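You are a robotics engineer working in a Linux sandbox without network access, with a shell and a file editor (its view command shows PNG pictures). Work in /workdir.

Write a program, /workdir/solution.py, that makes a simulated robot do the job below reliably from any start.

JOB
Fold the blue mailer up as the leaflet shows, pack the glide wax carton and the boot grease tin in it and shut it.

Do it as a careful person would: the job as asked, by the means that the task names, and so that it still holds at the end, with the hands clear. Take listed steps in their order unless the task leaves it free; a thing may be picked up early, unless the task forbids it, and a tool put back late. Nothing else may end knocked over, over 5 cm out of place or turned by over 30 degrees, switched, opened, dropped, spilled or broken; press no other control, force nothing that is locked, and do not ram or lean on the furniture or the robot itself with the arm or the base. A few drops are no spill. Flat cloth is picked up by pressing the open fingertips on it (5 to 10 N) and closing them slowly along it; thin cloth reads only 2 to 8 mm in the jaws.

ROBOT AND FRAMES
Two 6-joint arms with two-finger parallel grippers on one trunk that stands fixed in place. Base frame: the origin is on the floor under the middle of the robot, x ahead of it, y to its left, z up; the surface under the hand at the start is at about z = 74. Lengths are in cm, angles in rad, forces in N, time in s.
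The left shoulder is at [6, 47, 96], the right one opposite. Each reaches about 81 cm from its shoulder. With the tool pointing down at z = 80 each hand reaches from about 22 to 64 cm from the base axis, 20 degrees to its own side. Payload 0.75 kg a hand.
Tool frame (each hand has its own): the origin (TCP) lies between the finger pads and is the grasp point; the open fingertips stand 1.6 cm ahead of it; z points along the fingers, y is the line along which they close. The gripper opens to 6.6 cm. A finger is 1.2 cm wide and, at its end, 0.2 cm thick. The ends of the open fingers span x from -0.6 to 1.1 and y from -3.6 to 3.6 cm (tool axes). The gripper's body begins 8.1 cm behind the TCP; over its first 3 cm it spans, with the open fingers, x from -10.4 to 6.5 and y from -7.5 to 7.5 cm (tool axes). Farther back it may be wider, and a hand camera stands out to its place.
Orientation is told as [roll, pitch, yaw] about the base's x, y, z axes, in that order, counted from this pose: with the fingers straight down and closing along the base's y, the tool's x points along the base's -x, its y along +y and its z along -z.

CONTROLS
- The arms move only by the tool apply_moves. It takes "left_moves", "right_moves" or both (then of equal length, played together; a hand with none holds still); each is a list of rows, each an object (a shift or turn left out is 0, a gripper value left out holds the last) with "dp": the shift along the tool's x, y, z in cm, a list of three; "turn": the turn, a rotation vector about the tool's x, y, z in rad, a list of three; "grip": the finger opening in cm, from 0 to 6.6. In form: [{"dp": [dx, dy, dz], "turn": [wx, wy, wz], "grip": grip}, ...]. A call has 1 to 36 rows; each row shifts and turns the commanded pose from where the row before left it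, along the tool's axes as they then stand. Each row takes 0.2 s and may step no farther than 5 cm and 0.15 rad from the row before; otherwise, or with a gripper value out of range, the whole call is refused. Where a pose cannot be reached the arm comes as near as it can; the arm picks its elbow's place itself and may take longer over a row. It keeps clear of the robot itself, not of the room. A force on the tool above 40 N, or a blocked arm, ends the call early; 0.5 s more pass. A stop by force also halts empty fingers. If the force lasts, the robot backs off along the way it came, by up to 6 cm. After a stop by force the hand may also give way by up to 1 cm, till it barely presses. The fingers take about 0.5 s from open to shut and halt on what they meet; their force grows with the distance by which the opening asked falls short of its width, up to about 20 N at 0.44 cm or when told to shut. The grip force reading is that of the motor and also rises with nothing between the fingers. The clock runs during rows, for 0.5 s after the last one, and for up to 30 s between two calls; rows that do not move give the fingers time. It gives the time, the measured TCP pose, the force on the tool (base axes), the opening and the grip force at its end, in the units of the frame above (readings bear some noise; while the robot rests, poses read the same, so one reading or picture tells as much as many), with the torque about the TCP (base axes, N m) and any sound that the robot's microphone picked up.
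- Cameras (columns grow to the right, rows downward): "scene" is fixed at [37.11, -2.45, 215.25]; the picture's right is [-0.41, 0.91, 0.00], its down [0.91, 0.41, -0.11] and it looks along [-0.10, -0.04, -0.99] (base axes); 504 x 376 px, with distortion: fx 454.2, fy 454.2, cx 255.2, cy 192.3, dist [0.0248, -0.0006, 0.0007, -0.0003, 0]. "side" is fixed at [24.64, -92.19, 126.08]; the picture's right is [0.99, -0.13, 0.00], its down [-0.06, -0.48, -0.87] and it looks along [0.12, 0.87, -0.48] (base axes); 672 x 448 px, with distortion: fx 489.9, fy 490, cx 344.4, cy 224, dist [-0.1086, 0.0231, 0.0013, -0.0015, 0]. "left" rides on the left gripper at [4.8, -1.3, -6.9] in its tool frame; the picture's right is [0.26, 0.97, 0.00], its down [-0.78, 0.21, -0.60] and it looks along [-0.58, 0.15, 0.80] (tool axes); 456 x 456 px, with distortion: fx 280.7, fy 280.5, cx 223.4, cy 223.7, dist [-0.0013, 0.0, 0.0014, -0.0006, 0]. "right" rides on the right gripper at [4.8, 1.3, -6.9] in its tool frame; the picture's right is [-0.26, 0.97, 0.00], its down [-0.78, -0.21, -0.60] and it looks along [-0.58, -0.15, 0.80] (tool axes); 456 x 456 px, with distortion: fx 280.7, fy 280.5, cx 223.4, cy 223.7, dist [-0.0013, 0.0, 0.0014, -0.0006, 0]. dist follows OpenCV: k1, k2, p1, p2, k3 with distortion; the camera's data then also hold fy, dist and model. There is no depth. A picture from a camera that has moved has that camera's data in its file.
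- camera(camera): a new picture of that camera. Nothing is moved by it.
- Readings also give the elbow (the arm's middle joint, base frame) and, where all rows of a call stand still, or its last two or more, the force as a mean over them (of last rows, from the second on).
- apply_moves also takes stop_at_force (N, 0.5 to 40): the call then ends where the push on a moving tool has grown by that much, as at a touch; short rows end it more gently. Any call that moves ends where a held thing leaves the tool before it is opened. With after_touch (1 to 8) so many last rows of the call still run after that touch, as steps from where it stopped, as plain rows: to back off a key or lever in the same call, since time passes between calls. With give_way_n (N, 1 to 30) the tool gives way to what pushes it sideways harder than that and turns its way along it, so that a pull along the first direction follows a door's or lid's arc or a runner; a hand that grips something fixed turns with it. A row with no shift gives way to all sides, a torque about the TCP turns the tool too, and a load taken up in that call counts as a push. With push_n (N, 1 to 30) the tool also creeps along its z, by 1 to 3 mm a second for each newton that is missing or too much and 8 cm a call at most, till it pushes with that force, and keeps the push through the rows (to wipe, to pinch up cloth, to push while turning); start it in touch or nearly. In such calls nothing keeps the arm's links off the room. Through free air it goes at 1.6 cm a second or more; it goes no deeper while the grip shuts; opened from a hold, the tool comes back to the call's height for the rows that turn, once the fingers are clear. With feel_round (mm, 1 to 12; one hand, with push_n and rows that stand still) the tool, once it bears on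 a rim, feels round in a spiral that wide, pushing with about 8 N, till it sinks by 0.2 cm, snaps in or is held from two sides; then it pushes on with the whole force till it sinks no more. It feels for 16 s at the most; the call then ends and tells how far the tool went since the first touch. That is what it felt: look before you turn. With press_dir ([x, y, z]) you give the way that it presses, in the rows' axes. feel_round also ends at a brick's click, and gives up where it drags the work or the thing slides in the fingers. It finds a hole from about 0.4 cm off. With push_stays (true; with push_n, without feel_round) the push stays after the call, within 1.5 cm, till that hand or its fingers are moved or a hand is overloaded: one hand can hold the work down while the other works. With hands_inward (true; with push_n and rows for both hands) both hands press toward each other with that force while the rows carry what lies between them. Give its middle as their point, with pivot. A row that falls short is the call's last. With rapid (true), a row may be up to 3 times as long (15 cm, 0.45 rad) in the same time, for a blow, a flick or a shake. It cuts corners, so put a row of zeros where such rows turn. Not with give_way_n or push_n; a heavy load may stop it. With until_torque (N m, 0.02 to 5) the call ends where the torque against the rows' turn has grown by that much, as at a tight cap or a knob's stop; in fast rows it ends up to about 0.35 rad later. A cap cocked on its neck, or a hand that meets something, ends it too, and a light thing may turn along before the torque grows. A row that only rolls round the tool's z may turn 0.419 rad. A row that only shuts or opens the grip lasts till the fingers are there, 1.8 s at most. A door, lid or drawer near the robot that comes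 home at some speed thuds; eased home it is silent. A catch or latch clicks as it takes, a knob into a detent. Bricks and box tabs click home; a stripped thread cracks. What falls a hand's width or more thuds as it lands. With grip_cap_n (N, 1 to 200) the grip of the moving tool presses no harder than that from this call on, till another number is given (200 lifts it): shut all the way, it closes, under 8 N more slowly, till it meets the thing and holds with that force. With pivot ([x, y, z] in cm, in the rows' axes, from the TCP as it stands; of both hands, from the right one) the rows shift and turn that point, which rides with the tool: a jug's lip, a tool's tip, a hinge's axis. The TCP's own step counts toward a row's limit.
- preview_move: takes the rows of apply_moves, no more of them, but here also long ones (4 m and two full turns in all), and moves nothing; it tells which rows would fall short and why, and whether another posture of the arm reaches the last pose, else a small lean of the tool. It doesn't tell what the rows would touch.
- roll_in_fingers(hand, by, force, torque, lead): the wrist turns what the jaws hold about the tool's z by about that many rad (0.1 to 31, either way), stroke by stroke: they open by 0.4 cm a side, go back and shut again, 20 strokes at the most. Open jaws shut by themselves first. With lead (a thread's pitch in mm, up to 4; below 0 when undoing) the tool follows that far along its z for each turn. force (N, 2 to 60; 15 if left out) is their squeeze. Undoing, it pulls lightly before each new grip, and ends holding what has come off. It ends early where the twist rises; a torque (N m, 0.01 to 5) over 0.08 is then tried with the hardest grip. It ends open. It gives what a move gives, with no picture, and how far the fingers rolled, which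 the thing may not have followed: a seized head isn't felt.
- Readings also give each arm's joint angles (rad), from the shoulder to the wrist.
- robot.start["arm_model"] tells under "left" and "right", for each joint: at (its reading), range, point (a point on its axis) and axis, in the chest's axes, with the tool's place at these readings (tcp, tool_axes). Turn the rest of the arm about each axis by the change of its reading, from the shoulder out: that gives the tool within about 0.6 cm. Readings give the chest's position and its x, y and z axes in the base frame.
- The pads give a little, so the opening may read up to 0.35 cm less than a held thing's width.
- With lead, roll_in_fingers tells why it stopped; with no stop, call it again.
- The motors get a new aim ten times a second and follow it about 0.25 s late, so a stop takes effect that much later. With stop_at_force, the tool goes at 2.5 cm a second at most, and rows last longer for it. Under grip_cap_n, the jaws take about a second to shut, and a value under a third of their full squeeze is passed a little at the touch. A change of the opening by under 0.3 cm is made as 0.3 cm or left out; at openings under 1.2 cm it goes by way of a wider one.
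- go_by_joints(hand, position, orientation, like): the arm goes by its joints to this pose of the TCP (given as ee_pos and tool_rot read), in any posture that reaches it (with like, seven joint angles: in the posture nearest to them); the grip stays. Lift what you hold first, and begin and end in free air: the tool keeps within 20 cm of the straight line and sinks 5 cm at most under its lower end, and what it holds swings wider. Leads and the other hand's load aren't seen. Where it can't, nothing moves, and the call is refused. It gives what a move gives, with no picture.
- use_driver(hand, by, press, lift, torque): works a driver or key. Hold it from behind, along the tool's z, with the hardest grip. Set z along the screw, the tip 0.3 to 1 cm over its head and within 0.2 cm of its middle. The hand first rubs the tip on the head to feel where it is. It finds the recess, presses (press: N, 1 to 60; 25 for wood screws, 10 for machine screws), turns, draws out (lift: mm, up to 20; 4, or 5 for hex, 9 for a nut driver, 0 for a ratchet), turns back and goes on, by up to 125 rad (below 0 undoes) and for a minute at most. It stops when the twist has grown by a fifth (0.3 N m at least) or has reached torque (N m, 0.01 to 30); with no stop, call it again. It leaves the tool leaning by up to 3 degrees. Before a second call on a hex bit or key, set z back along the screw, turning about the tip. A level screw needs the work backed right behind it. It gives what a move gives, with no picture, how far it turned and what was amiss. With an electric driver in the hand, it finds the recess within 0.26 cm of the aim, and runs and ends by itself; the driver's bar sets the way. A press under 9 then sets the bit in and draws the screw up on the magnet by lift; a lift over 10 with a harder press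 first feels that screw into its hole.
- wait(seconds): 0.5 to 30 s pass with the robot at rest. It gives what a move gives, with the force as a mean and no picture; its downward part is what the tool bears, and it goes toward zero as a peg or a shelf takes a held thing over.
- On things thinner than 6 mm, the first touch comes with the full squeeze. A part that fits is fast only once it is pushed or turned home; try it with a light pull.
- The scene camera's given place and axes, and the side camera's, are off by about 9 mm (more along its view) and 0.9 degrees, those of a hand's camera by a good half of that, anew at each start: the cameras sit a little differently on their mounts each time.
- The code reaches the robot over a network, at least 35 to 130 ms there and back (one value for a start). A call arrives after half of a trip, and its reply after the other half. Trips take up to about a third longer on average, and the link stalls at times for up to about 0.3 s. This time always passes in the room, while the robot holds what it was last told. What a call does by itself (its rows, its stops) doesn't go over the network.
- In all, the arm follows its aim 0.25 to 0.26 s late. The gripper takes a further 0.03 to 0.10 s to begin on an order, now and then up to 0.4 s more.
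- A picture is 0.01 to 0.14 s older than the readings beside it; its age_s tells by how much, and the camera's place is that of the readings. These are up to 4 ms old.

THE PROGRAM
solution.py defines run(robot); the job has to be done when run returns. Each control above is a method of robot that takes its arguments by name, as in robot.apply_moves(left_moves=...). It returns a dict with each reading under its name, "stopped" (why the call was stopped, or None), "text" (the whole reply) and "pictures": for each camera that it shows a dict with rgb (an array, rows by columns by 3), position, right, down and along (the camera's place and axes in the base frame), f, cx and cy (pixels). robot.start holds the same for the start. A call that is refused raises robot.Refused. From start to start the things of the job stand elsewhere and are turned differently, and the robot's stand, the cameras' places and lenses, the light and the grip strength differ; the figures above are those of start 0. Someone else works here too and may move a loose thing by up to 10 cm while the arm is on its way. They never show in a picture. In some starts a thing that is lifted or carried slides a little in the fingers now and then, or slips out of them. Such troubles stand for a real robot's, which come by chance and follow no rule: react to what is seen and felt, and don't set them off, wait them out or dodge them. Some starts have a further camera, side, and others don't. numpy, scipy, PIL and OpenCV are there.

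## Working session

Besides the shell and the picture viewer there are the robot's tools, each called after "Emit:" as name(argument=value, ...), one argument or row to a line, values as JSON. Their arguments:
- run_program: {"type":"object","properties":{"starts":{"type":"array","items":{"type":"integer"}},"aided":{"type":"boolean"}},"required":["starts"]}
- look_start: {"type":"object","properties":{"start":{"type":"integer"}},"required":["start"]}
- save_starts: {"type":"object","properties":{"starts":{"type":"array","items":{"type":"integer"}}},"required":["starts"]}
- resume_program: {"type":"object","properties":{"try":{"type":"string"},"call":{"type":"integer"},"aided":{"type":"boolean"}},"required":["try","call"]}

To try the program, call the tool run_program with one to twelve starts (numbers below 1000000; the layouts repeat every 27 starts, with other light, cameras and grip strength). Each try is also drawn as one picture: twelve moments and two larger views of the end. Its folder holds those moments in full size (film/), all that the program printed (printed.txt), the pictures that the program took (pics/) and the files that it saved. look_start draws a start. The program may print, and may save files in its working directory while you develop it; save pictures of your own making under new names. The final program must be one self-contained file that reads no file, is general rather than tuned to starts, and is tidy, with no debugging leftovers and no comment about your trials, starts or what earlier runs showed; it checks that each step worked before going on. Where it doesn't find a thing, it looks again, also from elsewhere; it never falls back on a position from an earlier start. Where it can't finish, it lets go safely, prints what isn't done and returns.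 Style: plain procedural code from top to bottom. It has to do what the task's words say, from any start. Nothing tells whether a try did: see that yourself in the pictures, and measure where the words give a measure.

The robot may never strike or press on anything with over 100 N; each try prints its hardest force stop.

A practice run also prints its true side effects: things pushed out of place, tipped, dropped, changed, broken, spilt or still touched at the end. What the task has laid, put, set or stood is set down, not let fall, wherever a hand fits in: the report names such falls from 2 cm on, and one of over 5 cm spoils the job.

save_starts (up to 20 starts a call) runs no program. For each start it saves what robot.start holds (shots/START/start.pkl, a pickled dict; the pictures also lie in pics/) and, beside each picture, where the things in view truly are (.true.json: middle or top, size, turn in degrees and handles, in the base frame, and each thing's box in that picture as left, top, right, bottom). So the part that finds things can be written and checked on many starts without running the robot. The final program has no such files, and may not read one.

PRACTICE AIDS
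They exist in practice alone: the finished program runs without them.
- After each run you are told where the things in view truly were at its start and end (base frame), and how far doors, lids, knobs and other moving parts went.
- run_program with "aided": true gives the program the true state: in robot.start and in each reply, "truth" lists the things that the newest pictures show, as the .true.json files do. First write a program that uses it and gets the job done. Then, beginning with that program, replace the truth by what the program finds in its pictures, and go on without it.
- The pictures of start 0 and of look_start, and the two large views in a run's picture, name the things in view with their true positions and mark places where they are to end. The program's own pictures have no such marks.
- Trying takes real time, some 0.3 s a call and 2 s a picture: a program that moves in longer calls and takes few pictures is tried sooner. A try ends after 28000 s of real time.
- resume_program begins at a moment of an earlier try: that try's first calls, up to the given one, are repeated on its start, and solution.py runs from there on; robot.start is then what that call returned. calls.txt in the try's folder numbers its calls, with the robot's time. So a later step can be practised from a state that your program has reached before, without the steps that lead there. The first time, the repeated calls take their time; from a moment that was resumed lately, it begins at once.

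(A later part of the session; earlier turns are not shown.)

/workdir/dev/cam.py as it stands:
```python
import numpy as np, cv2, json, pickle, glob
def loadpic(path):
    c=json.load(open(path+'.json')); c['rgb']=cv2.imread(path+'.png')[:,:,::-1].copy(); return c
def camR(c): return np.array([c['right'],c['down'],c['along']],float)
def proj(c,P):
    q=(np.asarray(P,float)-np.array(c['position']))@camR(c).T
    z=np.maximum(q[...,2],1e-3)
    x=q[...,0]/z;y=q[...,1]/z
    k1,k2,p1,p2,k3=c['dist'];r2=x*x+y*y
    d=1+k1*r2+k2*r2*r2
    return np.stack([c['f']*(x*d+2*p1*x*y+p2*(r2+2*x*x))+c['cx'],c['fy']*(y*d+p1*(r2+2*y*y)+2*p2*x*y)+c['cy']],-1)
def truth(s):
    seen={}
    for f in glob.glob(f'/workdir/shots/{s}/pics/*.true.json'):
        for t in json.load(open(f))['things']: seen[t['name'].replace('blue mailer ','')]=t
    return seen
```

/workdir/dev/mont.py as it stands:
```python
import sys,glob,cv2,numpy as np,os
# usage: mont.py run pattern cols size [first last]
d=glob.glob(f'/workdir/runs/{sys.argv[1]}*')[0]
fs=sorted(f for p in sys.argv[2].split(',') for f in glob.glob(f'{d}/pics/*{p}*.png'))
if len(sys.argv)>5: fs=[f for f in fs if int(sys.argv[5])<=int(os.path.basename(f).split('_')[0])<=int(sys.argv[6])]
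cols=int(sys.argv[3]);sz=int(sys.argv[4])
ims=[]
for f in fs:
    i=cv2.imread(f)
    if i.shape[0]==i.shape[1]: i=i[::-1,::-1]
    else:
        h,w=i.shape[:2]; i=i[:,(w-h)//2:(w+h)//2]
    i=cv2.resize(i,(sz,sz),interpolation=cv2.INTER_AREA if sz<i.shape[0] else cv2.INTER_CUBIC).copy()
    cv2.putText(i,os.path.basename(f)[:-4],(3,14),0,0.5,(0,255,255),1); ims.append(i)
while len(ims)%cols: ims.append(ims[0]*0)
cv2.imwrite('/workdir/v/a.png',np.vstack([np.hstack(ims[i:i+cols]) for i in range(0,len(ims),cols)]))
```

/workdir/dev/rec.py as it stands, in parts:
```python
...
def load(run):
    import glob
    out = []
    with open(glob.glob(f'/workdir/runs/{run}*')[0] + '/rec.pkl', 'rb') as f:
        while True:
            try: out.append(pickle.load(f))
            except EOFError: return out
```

Emit:
resume_program(
  try="runs/026_start13",
  call=57,
  aided=true,
)

```text
start 13: the program ran to its end; ended at 124 s after 33 calls; force stops 0; side effects: coach mailer is still touched; coach mailer right back ear is still touched; picture: runs/028_start13/film.png
truly, at the start (base frame, cm): blue mailer middle [36.8, 0.3, 74.1], turned -91.0 degrees; glide wax carton middle [48.6, 25.7, 74.9], turned -35.0 degrees; blue mailer inside top [37.2, 0.2, 74.3], turned -91.0 degrees; boot grease tin middle [44.0, -35.3, 74.9], turned -97.0 degrees; blue mailer right wall top middle [36.5, -15.7, 74.1], turned to 0.0 degrees (shut 90.0, open 0.0); blue mailer right outer wall middle [36.6, -12.2, 74.1], turned to -0.0 degrees (shut 90.0, open 0.0); blue mailer right inner wall middle [36.5, -19.2, 74.1], turned to 0.0 degrees (shut 90.0, open 0.0); blue mailer right back ear middle [45.3, -11.4, 74.1], turned to 0.0 degrees (shut 90.0, open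 0.0); blue mailer right front ear middle [27.9, -11.1, 74.1], turned to -0.0 degrees (shut 90.0, open 0.0); blue mailer left outer wall middle [37.0, 12.7, 74.1], turned to -0.0 degrees (shut 90.0, open 0.0); blue mailer left front ear middle [28.3, 11.9, 74.1], turned to -0.0 degrees (shut 90.0, open 0.0); blue mailer right lid wing middle [54.1, -10.6, 74.1], turned to 0.0 degrees (shut 90.0, open 0.0); blue mailer left wall top middle [37.1, 16.2, 74.1], turned to 0.0 degrees (shut 90.0, open 0.0); blue mailer back wall middle [45.6, 0.1, 74.1], turned to -0.0 degrees (shut 90.0, open 0.0); blue mailer left inner wall middle [37.2, 19.7, 74.1], turned to 0.0 degrees (shut 90.0, open 0.0); blue mailer front wall middle [28.0, 0.4, 74.1], turned to 0.0 degrees (shut 90.0, open 0.0)
truly, at the end (base frame, cm): blue mailer middle [36.7, 0.8, 74.1], turned -89.0 degrees; glide wax carton middle [48.6, 25.7, 74.9], turned -35.0 degrees; blue mailer inside top [37.1, 0.8, 74.3], turned -89.0 degrees; boot grease tin middle [44.0, -35.3, 74.9], turned -97.0 degrees; blue mailer right back ear middle [45.4, -10.3, 75.6], turned to 27.5 degrees (shut 90.0, open 0.0); blue mailer right lid wing middle [54.3, -9.5, 75.2], turned to -1.4 degrees (shut 90.0, open 0.0); blue mailer front wall middle [28.0, 0.6, 74.2], turned to 0.1 degrees (shut 90.0, open 0.0); blue mailer back wall middle [45.5, 0.9, 74.5], turned to 6.0 degrees (shut 90.0, open 0.0); blue mailer lid middle [54.1, 1.0, 75.2], turned to -1.7 degrees (shut 90.0, open 0.0); blue mailer right outer wall middle [36.9, -11.7, 74.2], turned to 0.0 degrees (shut 90.0, open 0.0); blue mailer left outer wall middle [36.6, 13.3, 74.2], turned to 0.0 degrees (shut 90.0, open 0.0); blue mailer right wall top middle [37.0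, -15.2, 74.2], turned to -0.0 degrees (shut 90.0, open 0.0); blue mailer left front ear middle [27.9, 12.1, 74.2], turned to 0.0 degrees (shut 90.0, open 0.0); blue mailer right front ear middle [28.2, -10.9, 74.2], turned to 0.0 degrees (shut 90.0, open 0.0); blue mailer left back ear middle [45.2, 12.4, 74.5], turned to 0.0 degrees (shut 90.0, open 0.0); blue mailer right inner wall middle [37.0, -18.6, 74.2], turned to -0.0 degrees (shut 90.0, open 0.0)
truly, parts that move: blue mailer right wall top turns from 90 (shut) to 0 (open) degrees: 0 at the start, 0 to 0 on the way, -0 at the end; blue mailer right outer wall turns from 90 (shut) to 0 (open) degrees: -0 at the start, -0 to -0 on the way, 0 at the end; blue mailer right inner wall turns from 90 (shut) to 0 (open) degrees: 0 at the start, 0 to 0 on the way, -0 at the end; blue mailer right back ear turns from 90 (shut) to 0 (open) degrees: 0 at the start, 0 to 114 on the way, 27.5 at the end; blue mailer right front ear turns from 90 (shut) to 0 (open) degrees: -0 at the start, -0 to -0 on the way, 0 at the end; blue mailer left outer wall turns from 90 (shut) to 0 (open) degrees: -0 at the start, -0 to 0.1 on the way, 0 at the end; blue mailer left front ear turns from 90 (shut) to 0 (open) degrees: -0 at the start, -0 to -0 on the way, 0 at the end; blue mailer right lid wing turns from 90 (shut) to 0 (open) degrees: 0 at the start, -2.8 to 0 on the way, -1.4 at the end
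```

```bash
cd /workdir; cut -c1-200 runs/028*/log.txt; python3 dev/mont.py 028 side 4 400
```

```text
8 hold [-1.12,-0.93,0.49] e [0.9,-1.6,2.6] F [7,-11,14] 0.0 M[36.7,0.4],-1 rbe=15 
11 root [10.04,-9.93,0.44] e [0.2,-0.3,-0.1] F [-9,-6,4] 6.6 M[36.7,0.5],-1 rbe=35 
12 12 [10.27,-9.61,0.4] e [0.1,-0.4,-0.5] F [-9,-6,3] 6.6 M[36.7,0.5],-1 rbe=36 
13 top [8.14,-8.04,3.58] e [0.2,-0.4,-0.5] F [6,2,-7] 6.6 M[36.7,0.6],0 B=2 L=-1 rbe=106 
16 rest [10.18,-15.64,0.37] e [-0,-0.1,-0.2] F [10,4,-8] 6.6 M[36.7,0.6],0 L=-1? rbe=60 
16 SAVED back0
17 in [11.74,-8.45,0.28] e [1.4,-1.5,-0.4] F [-9,-10,4] 0.0 M[36.7,0.7],0 B=4 rbe=69 
19 w25 [11.56,-8.35,1.03] e [0.5,-1.4,-1] F [-11,-9,1] 0.0 M[36.7,0.7],0 B=14 rbe=69 rlw=-1 
20 w37 [11.25,-8.44,2.05] e [0.7,-1.5,-1] F [-10,-8,1] 0.0 M[36.7,0.7],0 B=23 rbe=69 rlw=-3 
21 w49 [10.79,-8.56,3.06] e [1,-1.6,-1] F [-10,-8,1] 0.0 M[36.7,0.7],1 B=31 rbe=76 rlw=-2 
22 w61 [8.79,-7.29,4.11] e [-0.1,-0.3,-0.7] F [-6,-3,1] 0.0 M[36.7,0.8],1 B=9 L=-2 rbe=114 rlw=-1 
23 w73 [7.76,-7.29,4.91] e [-0.1,-0.3,-0.4] F [1,2,-6] 0.0 M[36.7,0.8],1 B=9 L=-2 rbe=110 rlw=-1 
25 w85 [6.61,-7.44,5] e [-0.1,-0.5,-0.7] F [12,6,-7] 0.0 M[36.7,0.8],1 B=9 L=-2 rbe=108 rlw=-1 
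26 w97 [5.37,-7.34,5.23] e [-0.2,-0.3,-0.5] F [14,6,-8] 0.0 M[36.7,0.8],1 B=9 L=-2 rbe=107 rlw=-1 
27 w109 [4.29,-7.25,5.06] e [-0.1,-0.3,-0.6] F [13,6,-8] 0.0 M[36.7,0.8],1 B=9 L=-2 rbe=97 rlw=-1 
29 w121 [3.11,-7.23,4.69] e [-0.2,-0.2,-0.5] F [12,8,-8] 0.0 M[36.7,0.8],1 B=9 L=-2? rbe=63 rlw=-1 
30 w133 [2.13,-7.33,4.16] e [-0.1,-0.3,-0.5] F [12,6,-8] 0.0 M[36.7,0.8],1 B=9 L=-2? rbe=63 rlw=-1 
31 w145 [1.14,-7.29,3.38] e [-0.3,-0.3,-0.4] F [10,5,-7] 0.0 M[36.7,0.8],1 B=9 L=-2? rbe=63 rlw=-1 
31 holder [-1.16,-0.54,0.54] e [1,-1.3,2.7] F [2,-2,19] 0.0 M[36.7,0.8],1 B=9 L=-2? rbe=63 rlw=-1 
33 rest [10.75,-7.23,2.13] e [-0.1,-0.2,-0.3] F [12,5,-8] 0.0 M[36.7,0.8],1 B=6 L=-2 rbe=28 rlw=-1 
```

```bash
cd /workdir; cat dev/rect.py; cat > dev/lay.py <<'EOF'
import pickle,json,glob,numpy as np,cv2
ims=[]
for k in range(27):
    st=pickle.load(open(f'/workdir/shots/{k}/start.pkl','rb')); p=st['pictures']['scene']
    T={}
    for f in glob.glob(f'/workdir/shots/{k}/pics/*.true.json'):
        j=json.load(open(f)); j=j if isinstance(j,list) else j['things']
        for t in j: T[t['name']]=t
    m=T['blue mailer']; a=np.radians(m['yaw']+90); a=(a+np.pi/2)%np.pi-np.pi/2
    def rel(n):
        if n not in T: return None
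        d=np.array(T[n]['centre'][:2])-m['centre'][:2]; return [round(d[0]*np.cos(a)+d[1]*np.sin(a)),round(-d[0]*np.sin(a)+d[1]*np.cos(a))]
    print(k,m['centre'][:2],round(np.degrees(a)),'carton',T.get('glide wax carton',{}).get('centre',[0,0])[:2],rel('glide wax carton'),'tin',T.get('boot grease tin',{}).get('centre',[0,0])[:2],rel('boot grease tin'),'side' in st['pictures'])
    X,Y=np.meshgrid(np.arange(80,0,-0.4),np.arange(58,-58,-0.4),indexing='ij')
    c=(np.stack([X,Y,X*0+74],-1)-p['position'])@np.array([p['right'],p['down'],p['along']]).T
    x,y=c[...,0]/c[...,2],c[...,1]/c[...,2]; r=x*x+y*y; d=1+p['dist'][0]*r+p['dist'][1]*r*r
    im=cv2.remap(p['rgb'][...,::-1].copy(),(x*d*p['f']+p['cx']).astype('f'),(y*d*p['f']+p['cy']).astype('f'),1)
    for gx in (16.5,36,56): cv2.line(im,(0,int((80-gx)/.4)),(8,int((80-gx)/.4)),(0,255,255),1)
    cv2.putText(im,str(k),(12,14),0,0.5,(0,255,255),1); ims.append(im)
ims+= [ims[0]*0]*3
cv2.imwrite('/workdir/v/a.png',np.vstack([np.hstack(ims[i:i+6]) for i in range(0,30,6)]))
EOF
python3 dev/lay.py
```

```text
import sys; sys.path.insert(0,'/workdir/dev')
from cam import *
res=0.04
U,V=np.meshgrid(np.arange(31,-14,-res),np.arange(25,-25,-res),indexing='ij')
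def frame(s):
    T=truth(s); m=T['blue mailer']; c=np.array(m['centre']); a=np.radians(m['yaw']+90)
    return c,a
def rect(c,cen,a,z=74.28):
    P=np.stack([cen[0]+U*np.cos(a)-V*np.sin(a),cen[1]+U*np.sin(a)+V*np.cos(a),U*0+z],-1)
    uv=proj(c,P).astype(np.float32)
    return cv2.remap(c['rgb'][:,:,::-1],uv[...,0],uv[...,1],cv2.INTER_CUBIC)
if __name__=='__main__':
    acc=[]
    for s in range(27):
        for n in ('scene','side'):
            c=loadpic(f'shots/{s}/pics/000_{n}'); im=rect(c,*frame(s)).astype(np.float32)
            b=(im[...,0]-im[...,2])/(im.sum(-1)+30)
            m=(b>0.08).astype(np.float32); valid=(np.abs(b)>0.08)|(im.sum(-1)>330)
            acc.append((im,m,valid,np.clip(b*5,-0.6,0.6)*(im.sum(-1)>0)))
    small=lambda a: cv2.GaussianBlur(cv2.resize(a,None,fx=0.25,fy=0.25,interpolation=cv2.INTER_AREA),(0,0),1.5)
    ref=np.median([small(a[3]) for a in acc],0)
    out=[]
    for im,m,valid,b in acc:
        W=np.eye(3,dtype=np.float32)
        try: cc,W=cv2.findTransformECC(ref,small(b),W,cv2.MOTION_HOMOGRAPHY,(3,60,1e-5),(small(valid.astype(np.float32))>0.7).astype(np.uint8),3)
        except Exception: continue
        if cc<0.95: continue
        Sx=np.array([[.25,0,-.375],[0,.25,-.375],[0,0,1]]); W=np.linalg.inv(Sx)@W@Sx
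        out.append(cv2.warpPerspective(im,W,im.shape[1::-1],flags=cv2.WARP_INVERSE_MAP|cv2.INTER_LINEAR).astype(np.uint8))
    print(len(out))
    med=np.median(out,0).astype(np.uint8)
    cv2.imwrite('v/blank_avg.png',med)
    for u in range(-12,31,2):
        y=int((31-u)/res); cv2.line(med,(0,y),(1250,y),(0,0,0) if u%10 else (0,0,255),1); cv2.putText(med,str(u),(2,y-2),0,0.5,(0,0,0),1)
    for v in range(-24,25,2):
        x=int((25-v)/res); cv2.line(med,(x,0),(x,1250),(0,0,0) if v%10 else (0,0,255),1); cv2.putText(med,str(v),(x+2,12),0,0.5,(0,0,0),1)
    cv2.imwrite('v/a.png',med)
0 [32.4, -14.9] 5 carton [29.8, 22.1] [1, 37] tin [33.0, -44.3] [-2, -29] True
1 [28.4, 2.2] 10 carton [54.6, 26.4] [30, 19] tin [40.0, -29.0] [6, -33] True
2 [34.1, 10.9] 38 carton [34.7, 43.2] [20, 25] tin [52.0, -23.3] [-7, -38] True
3 [28.6, -3.8] -8 carton [33.1, 29.9] [0, 34] tin [48.2, -31.7] [23, -25] True
4 [28.8, -8.7] 24 carton [42.4, 24.0] [26, 24] tin [39.6, -47.5] [-6, -40] True
5 [34.7, -2.7] 3 carton [32.6, 30.7] [0, 33] tin [45.3, -34.6] [9, -32] True
6 [28.4, -14.1] 30 carton [57.3, 23.0] [44, 18] tin [37.0, -44.0] [-8, -30] True
7 [28.9, -1.3] -17 carton [33.5, 30.8] [-5, 32] tin [42.6, -38.5] [24, -32] True
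8 [33.9, -4.4] -18 carton [35.9, 27.5] [-8, 31] tin [43.9, -29.7] [17, -21] True
9 [23.1, -10.3] -9 carton [34.5, 23.0] [6, 35] tin [34.9, -40.9] [16, -28] True
10 [34.5, -5.7] -39 carton [37.7, 24.1] [-16, 25] tin [42.3, -40.3] [28, -22] True
11 [27.5, -2.4] -27 carton [32.0, 27.8] [-10, 29] tin [42.1, -40.5] [30, -27] True
12 [30.7, -8.0] -27 carton [30.5, 21.4] [-14, 26] tin [46.2, -36.8] [27, -19] True
13 [36.8, 0.3] -1 carton [48.6, 25.7] [11, 26] tin [44.0, -35.3] [8, -35] True
14 [34.6, 7.0] -26 carton [40.1, 37.9] [-9, 30] tin [48.3, -30.7] [29, -28] True
15 [23.9, -11.8] 3 carton [37.9, 14.7] [15, 26] tin [36.0, -32.2] [11, -21] True
16 [34.5, -8.1] -24 carton [31.6, 20.6] [-14, 25] tin [30.5, -40.8] [10, -31] True
17 [32.4, -7.9] 4 carton [40.5, 38.9] [11, 46] tin [29.6, -38.1] [-5, -30] True
18 [30.6, 2.2] -39 carton [27.4, 43.1] [-28, 30] tin [49.5, -26.9] [33, -11] True
19 [32.5, 4.2] -30 carton [40.9, 38.0] [-10, 33] tin [29.7, -31.4] [15, -32] True
20 [31.9, -2.7] -23 carton [40.5, 44.0] [-10, 46] tin [35.4, -28.5] [13, -22] True
21 [27.2, -6.3] 6 carton [32.6, 25.2] [9, 31] tin [44.9, -51.9] [13, -47] True
22 [34.1, -3.1] 13 carton [36.3, 30.1] [10, 32] tin [28.5, -32.1] [-12, -27] True
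23 [28.0, -7.3] -6 carton [36.5, 24.9] [5, 33] tin [31.6, -35.9] [7, -28] True
24 [23.2, 1.2] -2 carton [41.8, 29.1] [18, 29] tin [46.5, -15.4] [24, -16] True
25 [22.3, -3.2] 4 carton [33.2, 25.3] [13, 28] tin [31.9, -40.8] [7, -38] True
26 [34.9, -2.9] -2 carton [53.9, 16.7] [18, 20] tin [40.4, -35.0] [7, -32] True
```

View /workdir/v/a.png

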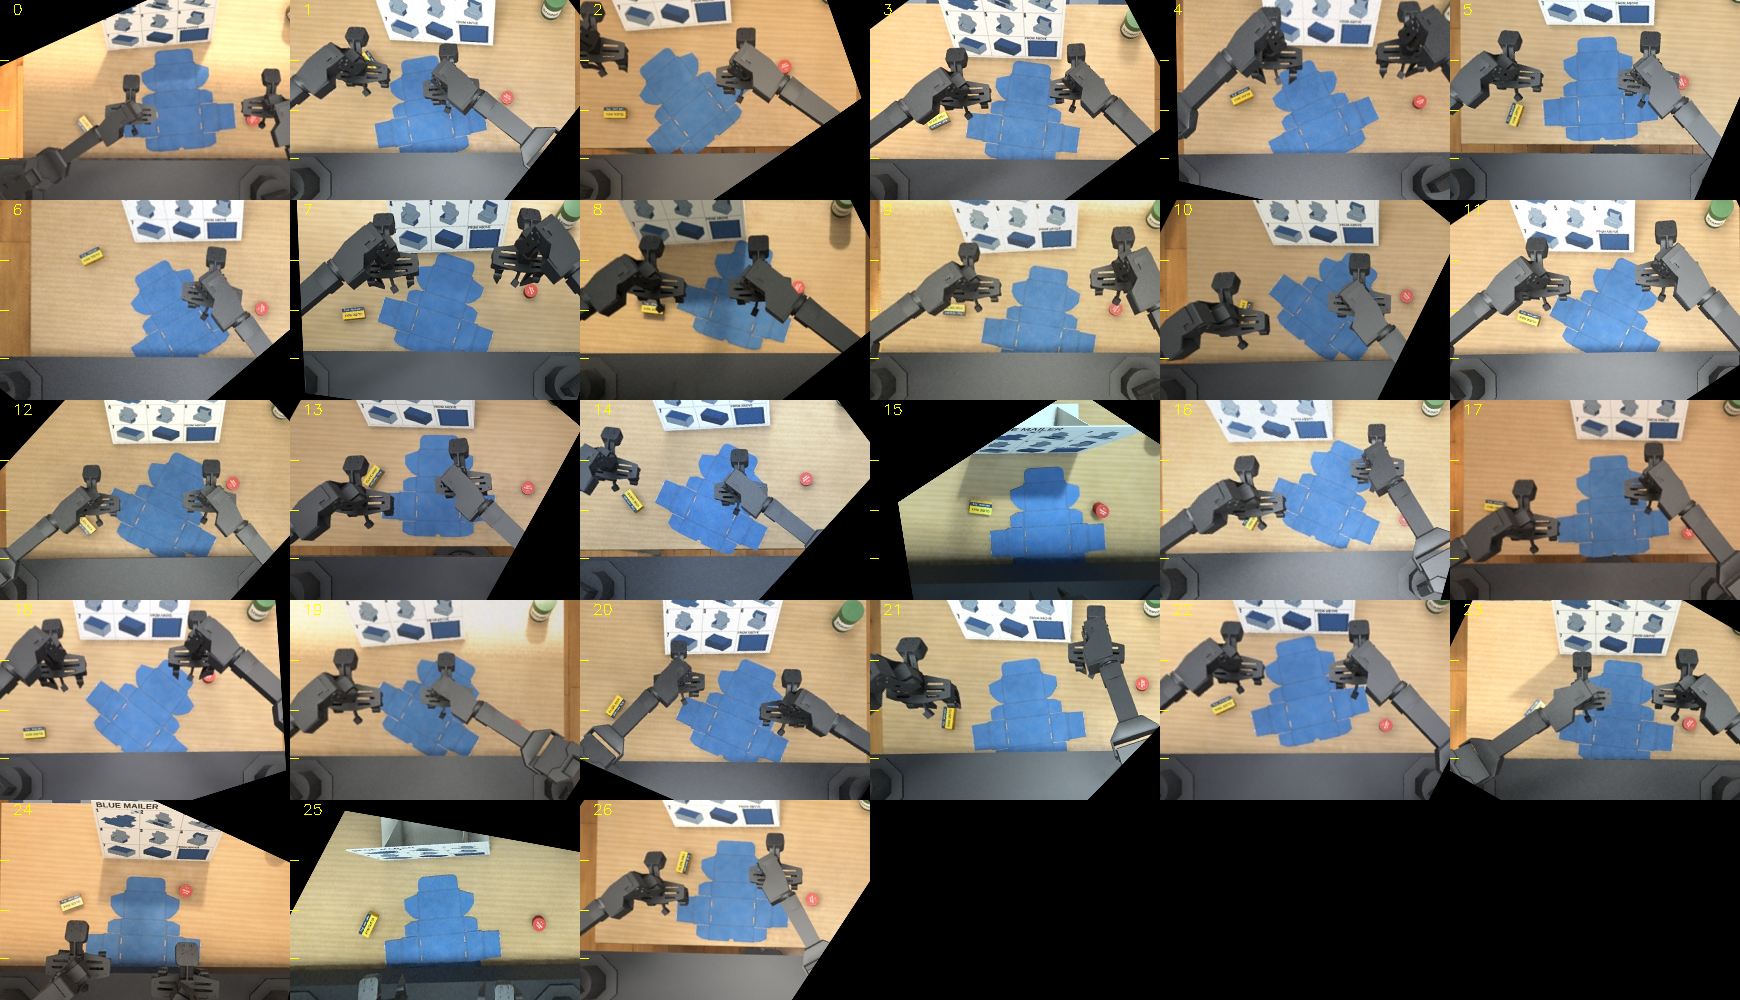

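```bash
cd /workdir; ls; ls runs | tail -5; wc -l src/*.py dev/*.py; cat src/a_base.py
```

```text
dev
mk.sh
pics
runs
shots
solution.py
src
start0
v
024_start13
025_start13
026_start13
027_start13
028_start13
  214 src/a_base.py
  175 src/b_cal.py
   46 src/c_box.py
   99 src/e_moves.py
   35 src/f_steps.py
   13 dev/c1.py
   16 dev/cam.py
   36 dev/clear.py
   73 dev/dev.py
   15 dev/exp.py
   35 dev/exp_survey.py
   37 dev/fake.py
   52 dev/fing.py
   70 dev/flat.py
   39 dev/he.py
   13 dev/kfit.py
   25 dev/kfit2.py
   33 dev/kin.py
   21 dev/lay.py
   72 dev/lib0.py
   16 dev/mont.py
   15 dev/ov.py
   21 dev/rec.py
   37 dev/rect.py
   16 dev/sag2.py
   30 dev/sagfit.py
   21 dev/shape.py
 1275 total
import numpy as np
import cv2
from scipy.ndimage import map_coordinates
from scipy.spatial.transform import Rotation

# ---------------------------------------------------------------- geometry

HANDS = ('left', 'right')
SIDE = {'left': 1, 'right': -1}
OTHER = {'left': 'right', 'right': 'left'}
JOINTS = [0, 1, 3, 4, 5, 6]
DOWN = np.diag([-1.0, 1.0, -1.0])
EX, EY, EZ = np.eye(3)
TABLE = 74.0
OPEN = 6.6

S = {}      # the robot, its last reading and all that has been found out
ARM = {}    # for each hand: its model, its calibration and its command


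class Trouble(Exception):
    """A step of the job could not be done."""


def unit(v):
    v = np.asarray(v, float)
    return v / np.linalg.norm(v)


def turn(v):
    """The rotation matrix of a rotation vector."""
    return cv2.Rodrigues(np.asarray(v, float))[0]


def turn_of(R):
    return Rotation.from_matrix(R).as_rotvec()


def about(axis, degrees):
    return turn(np.asarray(axis, float) * np.radians(degrees))


def from_rpy(rpy):
    return Rotation.from_euler('xyz', rpy).as_matrix() @ DOWN


def aim(z, y):
    """Tool axes with the fingers along z, closing as nearly along y as may be."""
    z = unit(z)
    y = unit(np.asarray(y, float) - z * np.dot(y, z))
    return np.stack([np.cross(y, z), y, z], 1)


# ---------------------------------------------------------------- the arms

# Calibration: joint offsets, the foot's shift and turn, the camera's shift and
# turn on its mount, and joint errors that vary over a turn. These are their spreads.
CAL_SPREAD = np.r_[[0.05] * 6, [0.3] * 3, [0.008] * 3, [0.5] * 3, [0.008] * 3, [0.008] * 12]


def set_up(robot):
    S.update(robot=robot, now=robot.start)
    for h in HANDS:
        m = robot.start['arm_model'][h]
        chest = np.array([0, 0, round(robot.start['chest position'][2])])
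        u, _, vt = np.linalg.svd(np.array(m['tool_axes']).T)
        p, R = read_pose(h)
        pic = robot.start['pictures'][h]
        u2, _, vt2 = np.linalg.svd(R.T @ np.array([pic['right'], pic['down'], pic['along']]).T)
        ARM[h] = dict(at=np.array(m['at'])[JOINTS], point=np.array(m['point'])[JOINTS] + chest,
                      axis=np.array([unit(m['axis'][j]) for j in JOINTS]), range=np.array(m['range'])[JOINTS],
                      tcp=np.array(m['tcp']) + chest, axes=u @ vt,
                      cam_at=R.T @ (np.array(pic['position']) - p), cam_axes=u2 @ vt2,
                      cal=np.zeros(len(CAL_SPREAD)), grip=OPEN,
                      sag=np.array([0, 16, 9, 0, -1, 0]) / 1000, rub=np.array([2, 13, 9, 5, 3, 4]) / 1000)
        take_over(h)


def read_pose(h):
    return np.array(S['now'][h + '_ee_pos'], float), from_rpy(S['now'][h + '_tool_rot'])


def joints(h):
    return np.array(S['now'][h + '_joint angles'], float)[JOINTS]


def take_over(h):
    """Begin anew from where the arm stands: its command is its measured pose."""
    ARM[h].update(sent=read_pose(h), goal=joints(h), way=np.zeros(6), lead=np.zeros(6), trim=np.zeros(6))


def chain(h, q):
    """Tool place, tool axes, and each joint's point and axis, by the robot's own model."""
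    a = ARM[h]
    R, t, points, axes = np.eye(3), np.zeros(3), [], []
    for j in range(6):
        points.append(R @ a['point'][j] + t)
        axes.append(R @ a['axis'][j])
        R = R @ turn(a['axis'][j] * (q[j] - a['at'][j]))
        t = points[-1] - R @ a['point'][j]
    return R @ a['tcp'] + t, R @ a['axes'], np.array(points), np.array(axes)


def true_chain(h, q, cal=None):
    """The same with the calibration applied."""
    k = ARM[h]['cal'] if cal is None else cal
    p, R, points, axes = chain(h, q + k[:6] + k[18:24] * np.sin(q) + k[24:30] * np.cos(q))
    B, foot = turn(k[9:12]), ARM[h]['point'][0]
    return B @ (p - foot) + foot + k[6:9], B @ R, (points - foot) @ B.T + foot + k[6:9], axes @ B.T


def pose(h):
    """Where the tool truly is."""
    return true_chain(h, joints(h))[:2]


def goal_pose(h):
    """Where the tool was last sent."""
    return true_chain(h, ARM[h]['goal'])[:2]


def solve_arm(h, p, R, q):
    """Joint angles near q that put the tool at p, R, and by how many cm they miss."""
    low, high = (ARM[h]['range'] + [0.06, -0.06]).T
    for _ in range(60):
        at, A, points, axes = true_chain(h, q)
        miss = np.r_[p - at, 20 * turn_of(R @ A.T)]
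        if np.abs(miss).max() < 0.004:
            break
        J = np.vstack([np.cross(axes, at - points).T, 20 * axes.T])
        step = np.linalg.solve(J.T @ J + 0.3 * np.eye(6), J.T @ miss)
        q = np.clip(q + step * min(1, 0.3 / np.abs(step).max()), low, high)
    return q, np.abs(miss).max()


def joint_path(h, stops, step):
    """Joint angles and openings, row by row, along straight lines through (place, axes, opening) stops."""
    q, grip = ARM[h]['goal'], ARM[h]['grip']
    p0, R0 = goal_pose(h)
    path = []
    for p1, R1, grip1 in stops:
        w = turn_of(R1 @ R0.T)
        n = max(1, int(np.ceil(max(np.linalg.norm(p1 - p0) / step, np.linalg.norm(w) / min(0.1, 0.04 + 0.03 * step)))))
        grip = grip if grip1 is None else grip1
        for i in range(1, n + 1):
            q, miss = solve_arm(h, p0 + (p1 - p0) * i / n, turn(w * i / n) @ R0, q)
            if miss > 1.0:
                raise Trouble('the %s hand cannot reach %s' % (h, np.round(p1, 1)) + str(np.round(q, 2)))
            path.append((q, grip))
        p0, R0 = p1, R1
    return path


def rows_for(h, path):
    """Rows that lead the soft joints along a path, making up for their sag and friction."""
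    a, rows = ARM[h], []
    for q, grip in path:
        a['way'] = np.clip(a['way'] + (q - a['goal']) / 0.002, -1, 1)
        a['goal'], a['grip'] = q, grip
        a['lead'] = a['way'] * a['rub'] - a['sag'] + a['trim']
        p1, R1 = chain(h, q + a['lead'])[:2]
        p0, R0 = a['sent']
        w = turn_of(R0.T @ R1)
        n = max(1, int(np.ceil(max(np.linalg.norm(p1 - p0) / 4.9, np.linalg.norm(w) / 0.148))))
        for i in range(n):
            R = R0 @ turn(w * i / n)
            rows.append({'dp': (R.T @ (p1 - p0) / n).tolist(), 'turn': (w / n).tolist(), 'grip': float(grip)})
        a['sent'] = p1, R1
    return rows


def play(paths, rest=0, **options):
    """Run joint paths of one or both hands. False if the call was stopped."""
    rows = {h: rows_for(h, path) for h, path in paths.items()}
    n = max(len(r) for r in rows.values()) + rest
    for r in rows.values():
        r += [{'dp': [0, 0, 0]}] * (n - len(r))
    for i in range(0, n, 36):
        S['now'] = S['robot'].apply_moves(**{h + '_moves': r[i:i + 36] for h, r in rows.items()}, **options)
        if S['now']['stopped'] or 'out of reach' in S['now']['text']:
            for h in HANDS:
                take_over(h)
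            return False
    return True


def move(h, p, R=None, grip=None, step=2.5, **options):
    return play({h: joint_path(h, [(np.asarray(p, float), goal_pose(h)[1] if R is None else R, grip)], step)}, **options)


def resync(h):
    """Give the arm its command as a whole pose, so that it is known exactly."""
    a = ARM[h]
    a.update(way=np.zeros(6), trim=np.zeros(6), lead=-a['sag'])
    p, R = a['sent'] = chain(h, a['goal'] + a['lead'])[:2]
    S['now'] = S['robot'].go_by_joints(hand=h, position=p.tolist(), like=S['now'][h + '_joint angles'],
                                       orientation=Rotation.from_matrix(R @ DOWN).as_euler('xyz').tolist())


def settle(h, within=0.12, tries=4):
    """In free air: nudge the command until the tool stands at its goal."""
    a = ARM[h]
    for _ in range(tries):
        if np.linalg.norm(pose(h)[0] - goal_pose(h)[0]) < within:
            break
        short = a['goal'] - joints(h)
        for j in np.where(np.abs(short) * [55, 55, 35, 15, 20, 5] > within * 0.6)[0]:
            if short[j] * a['way'][j] > 0.5 * abs(short[j]):
                a['trim'][j] += short[j] * 0.8
            else:
                a['way'][j] = np.sign(short[j])
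                a['trim'][j] = 0
        play({h: [(a['goal'], a['grip'])]})
    return np.linalg.norm(pose(h)[0] - goal_pose(h)[0])
```

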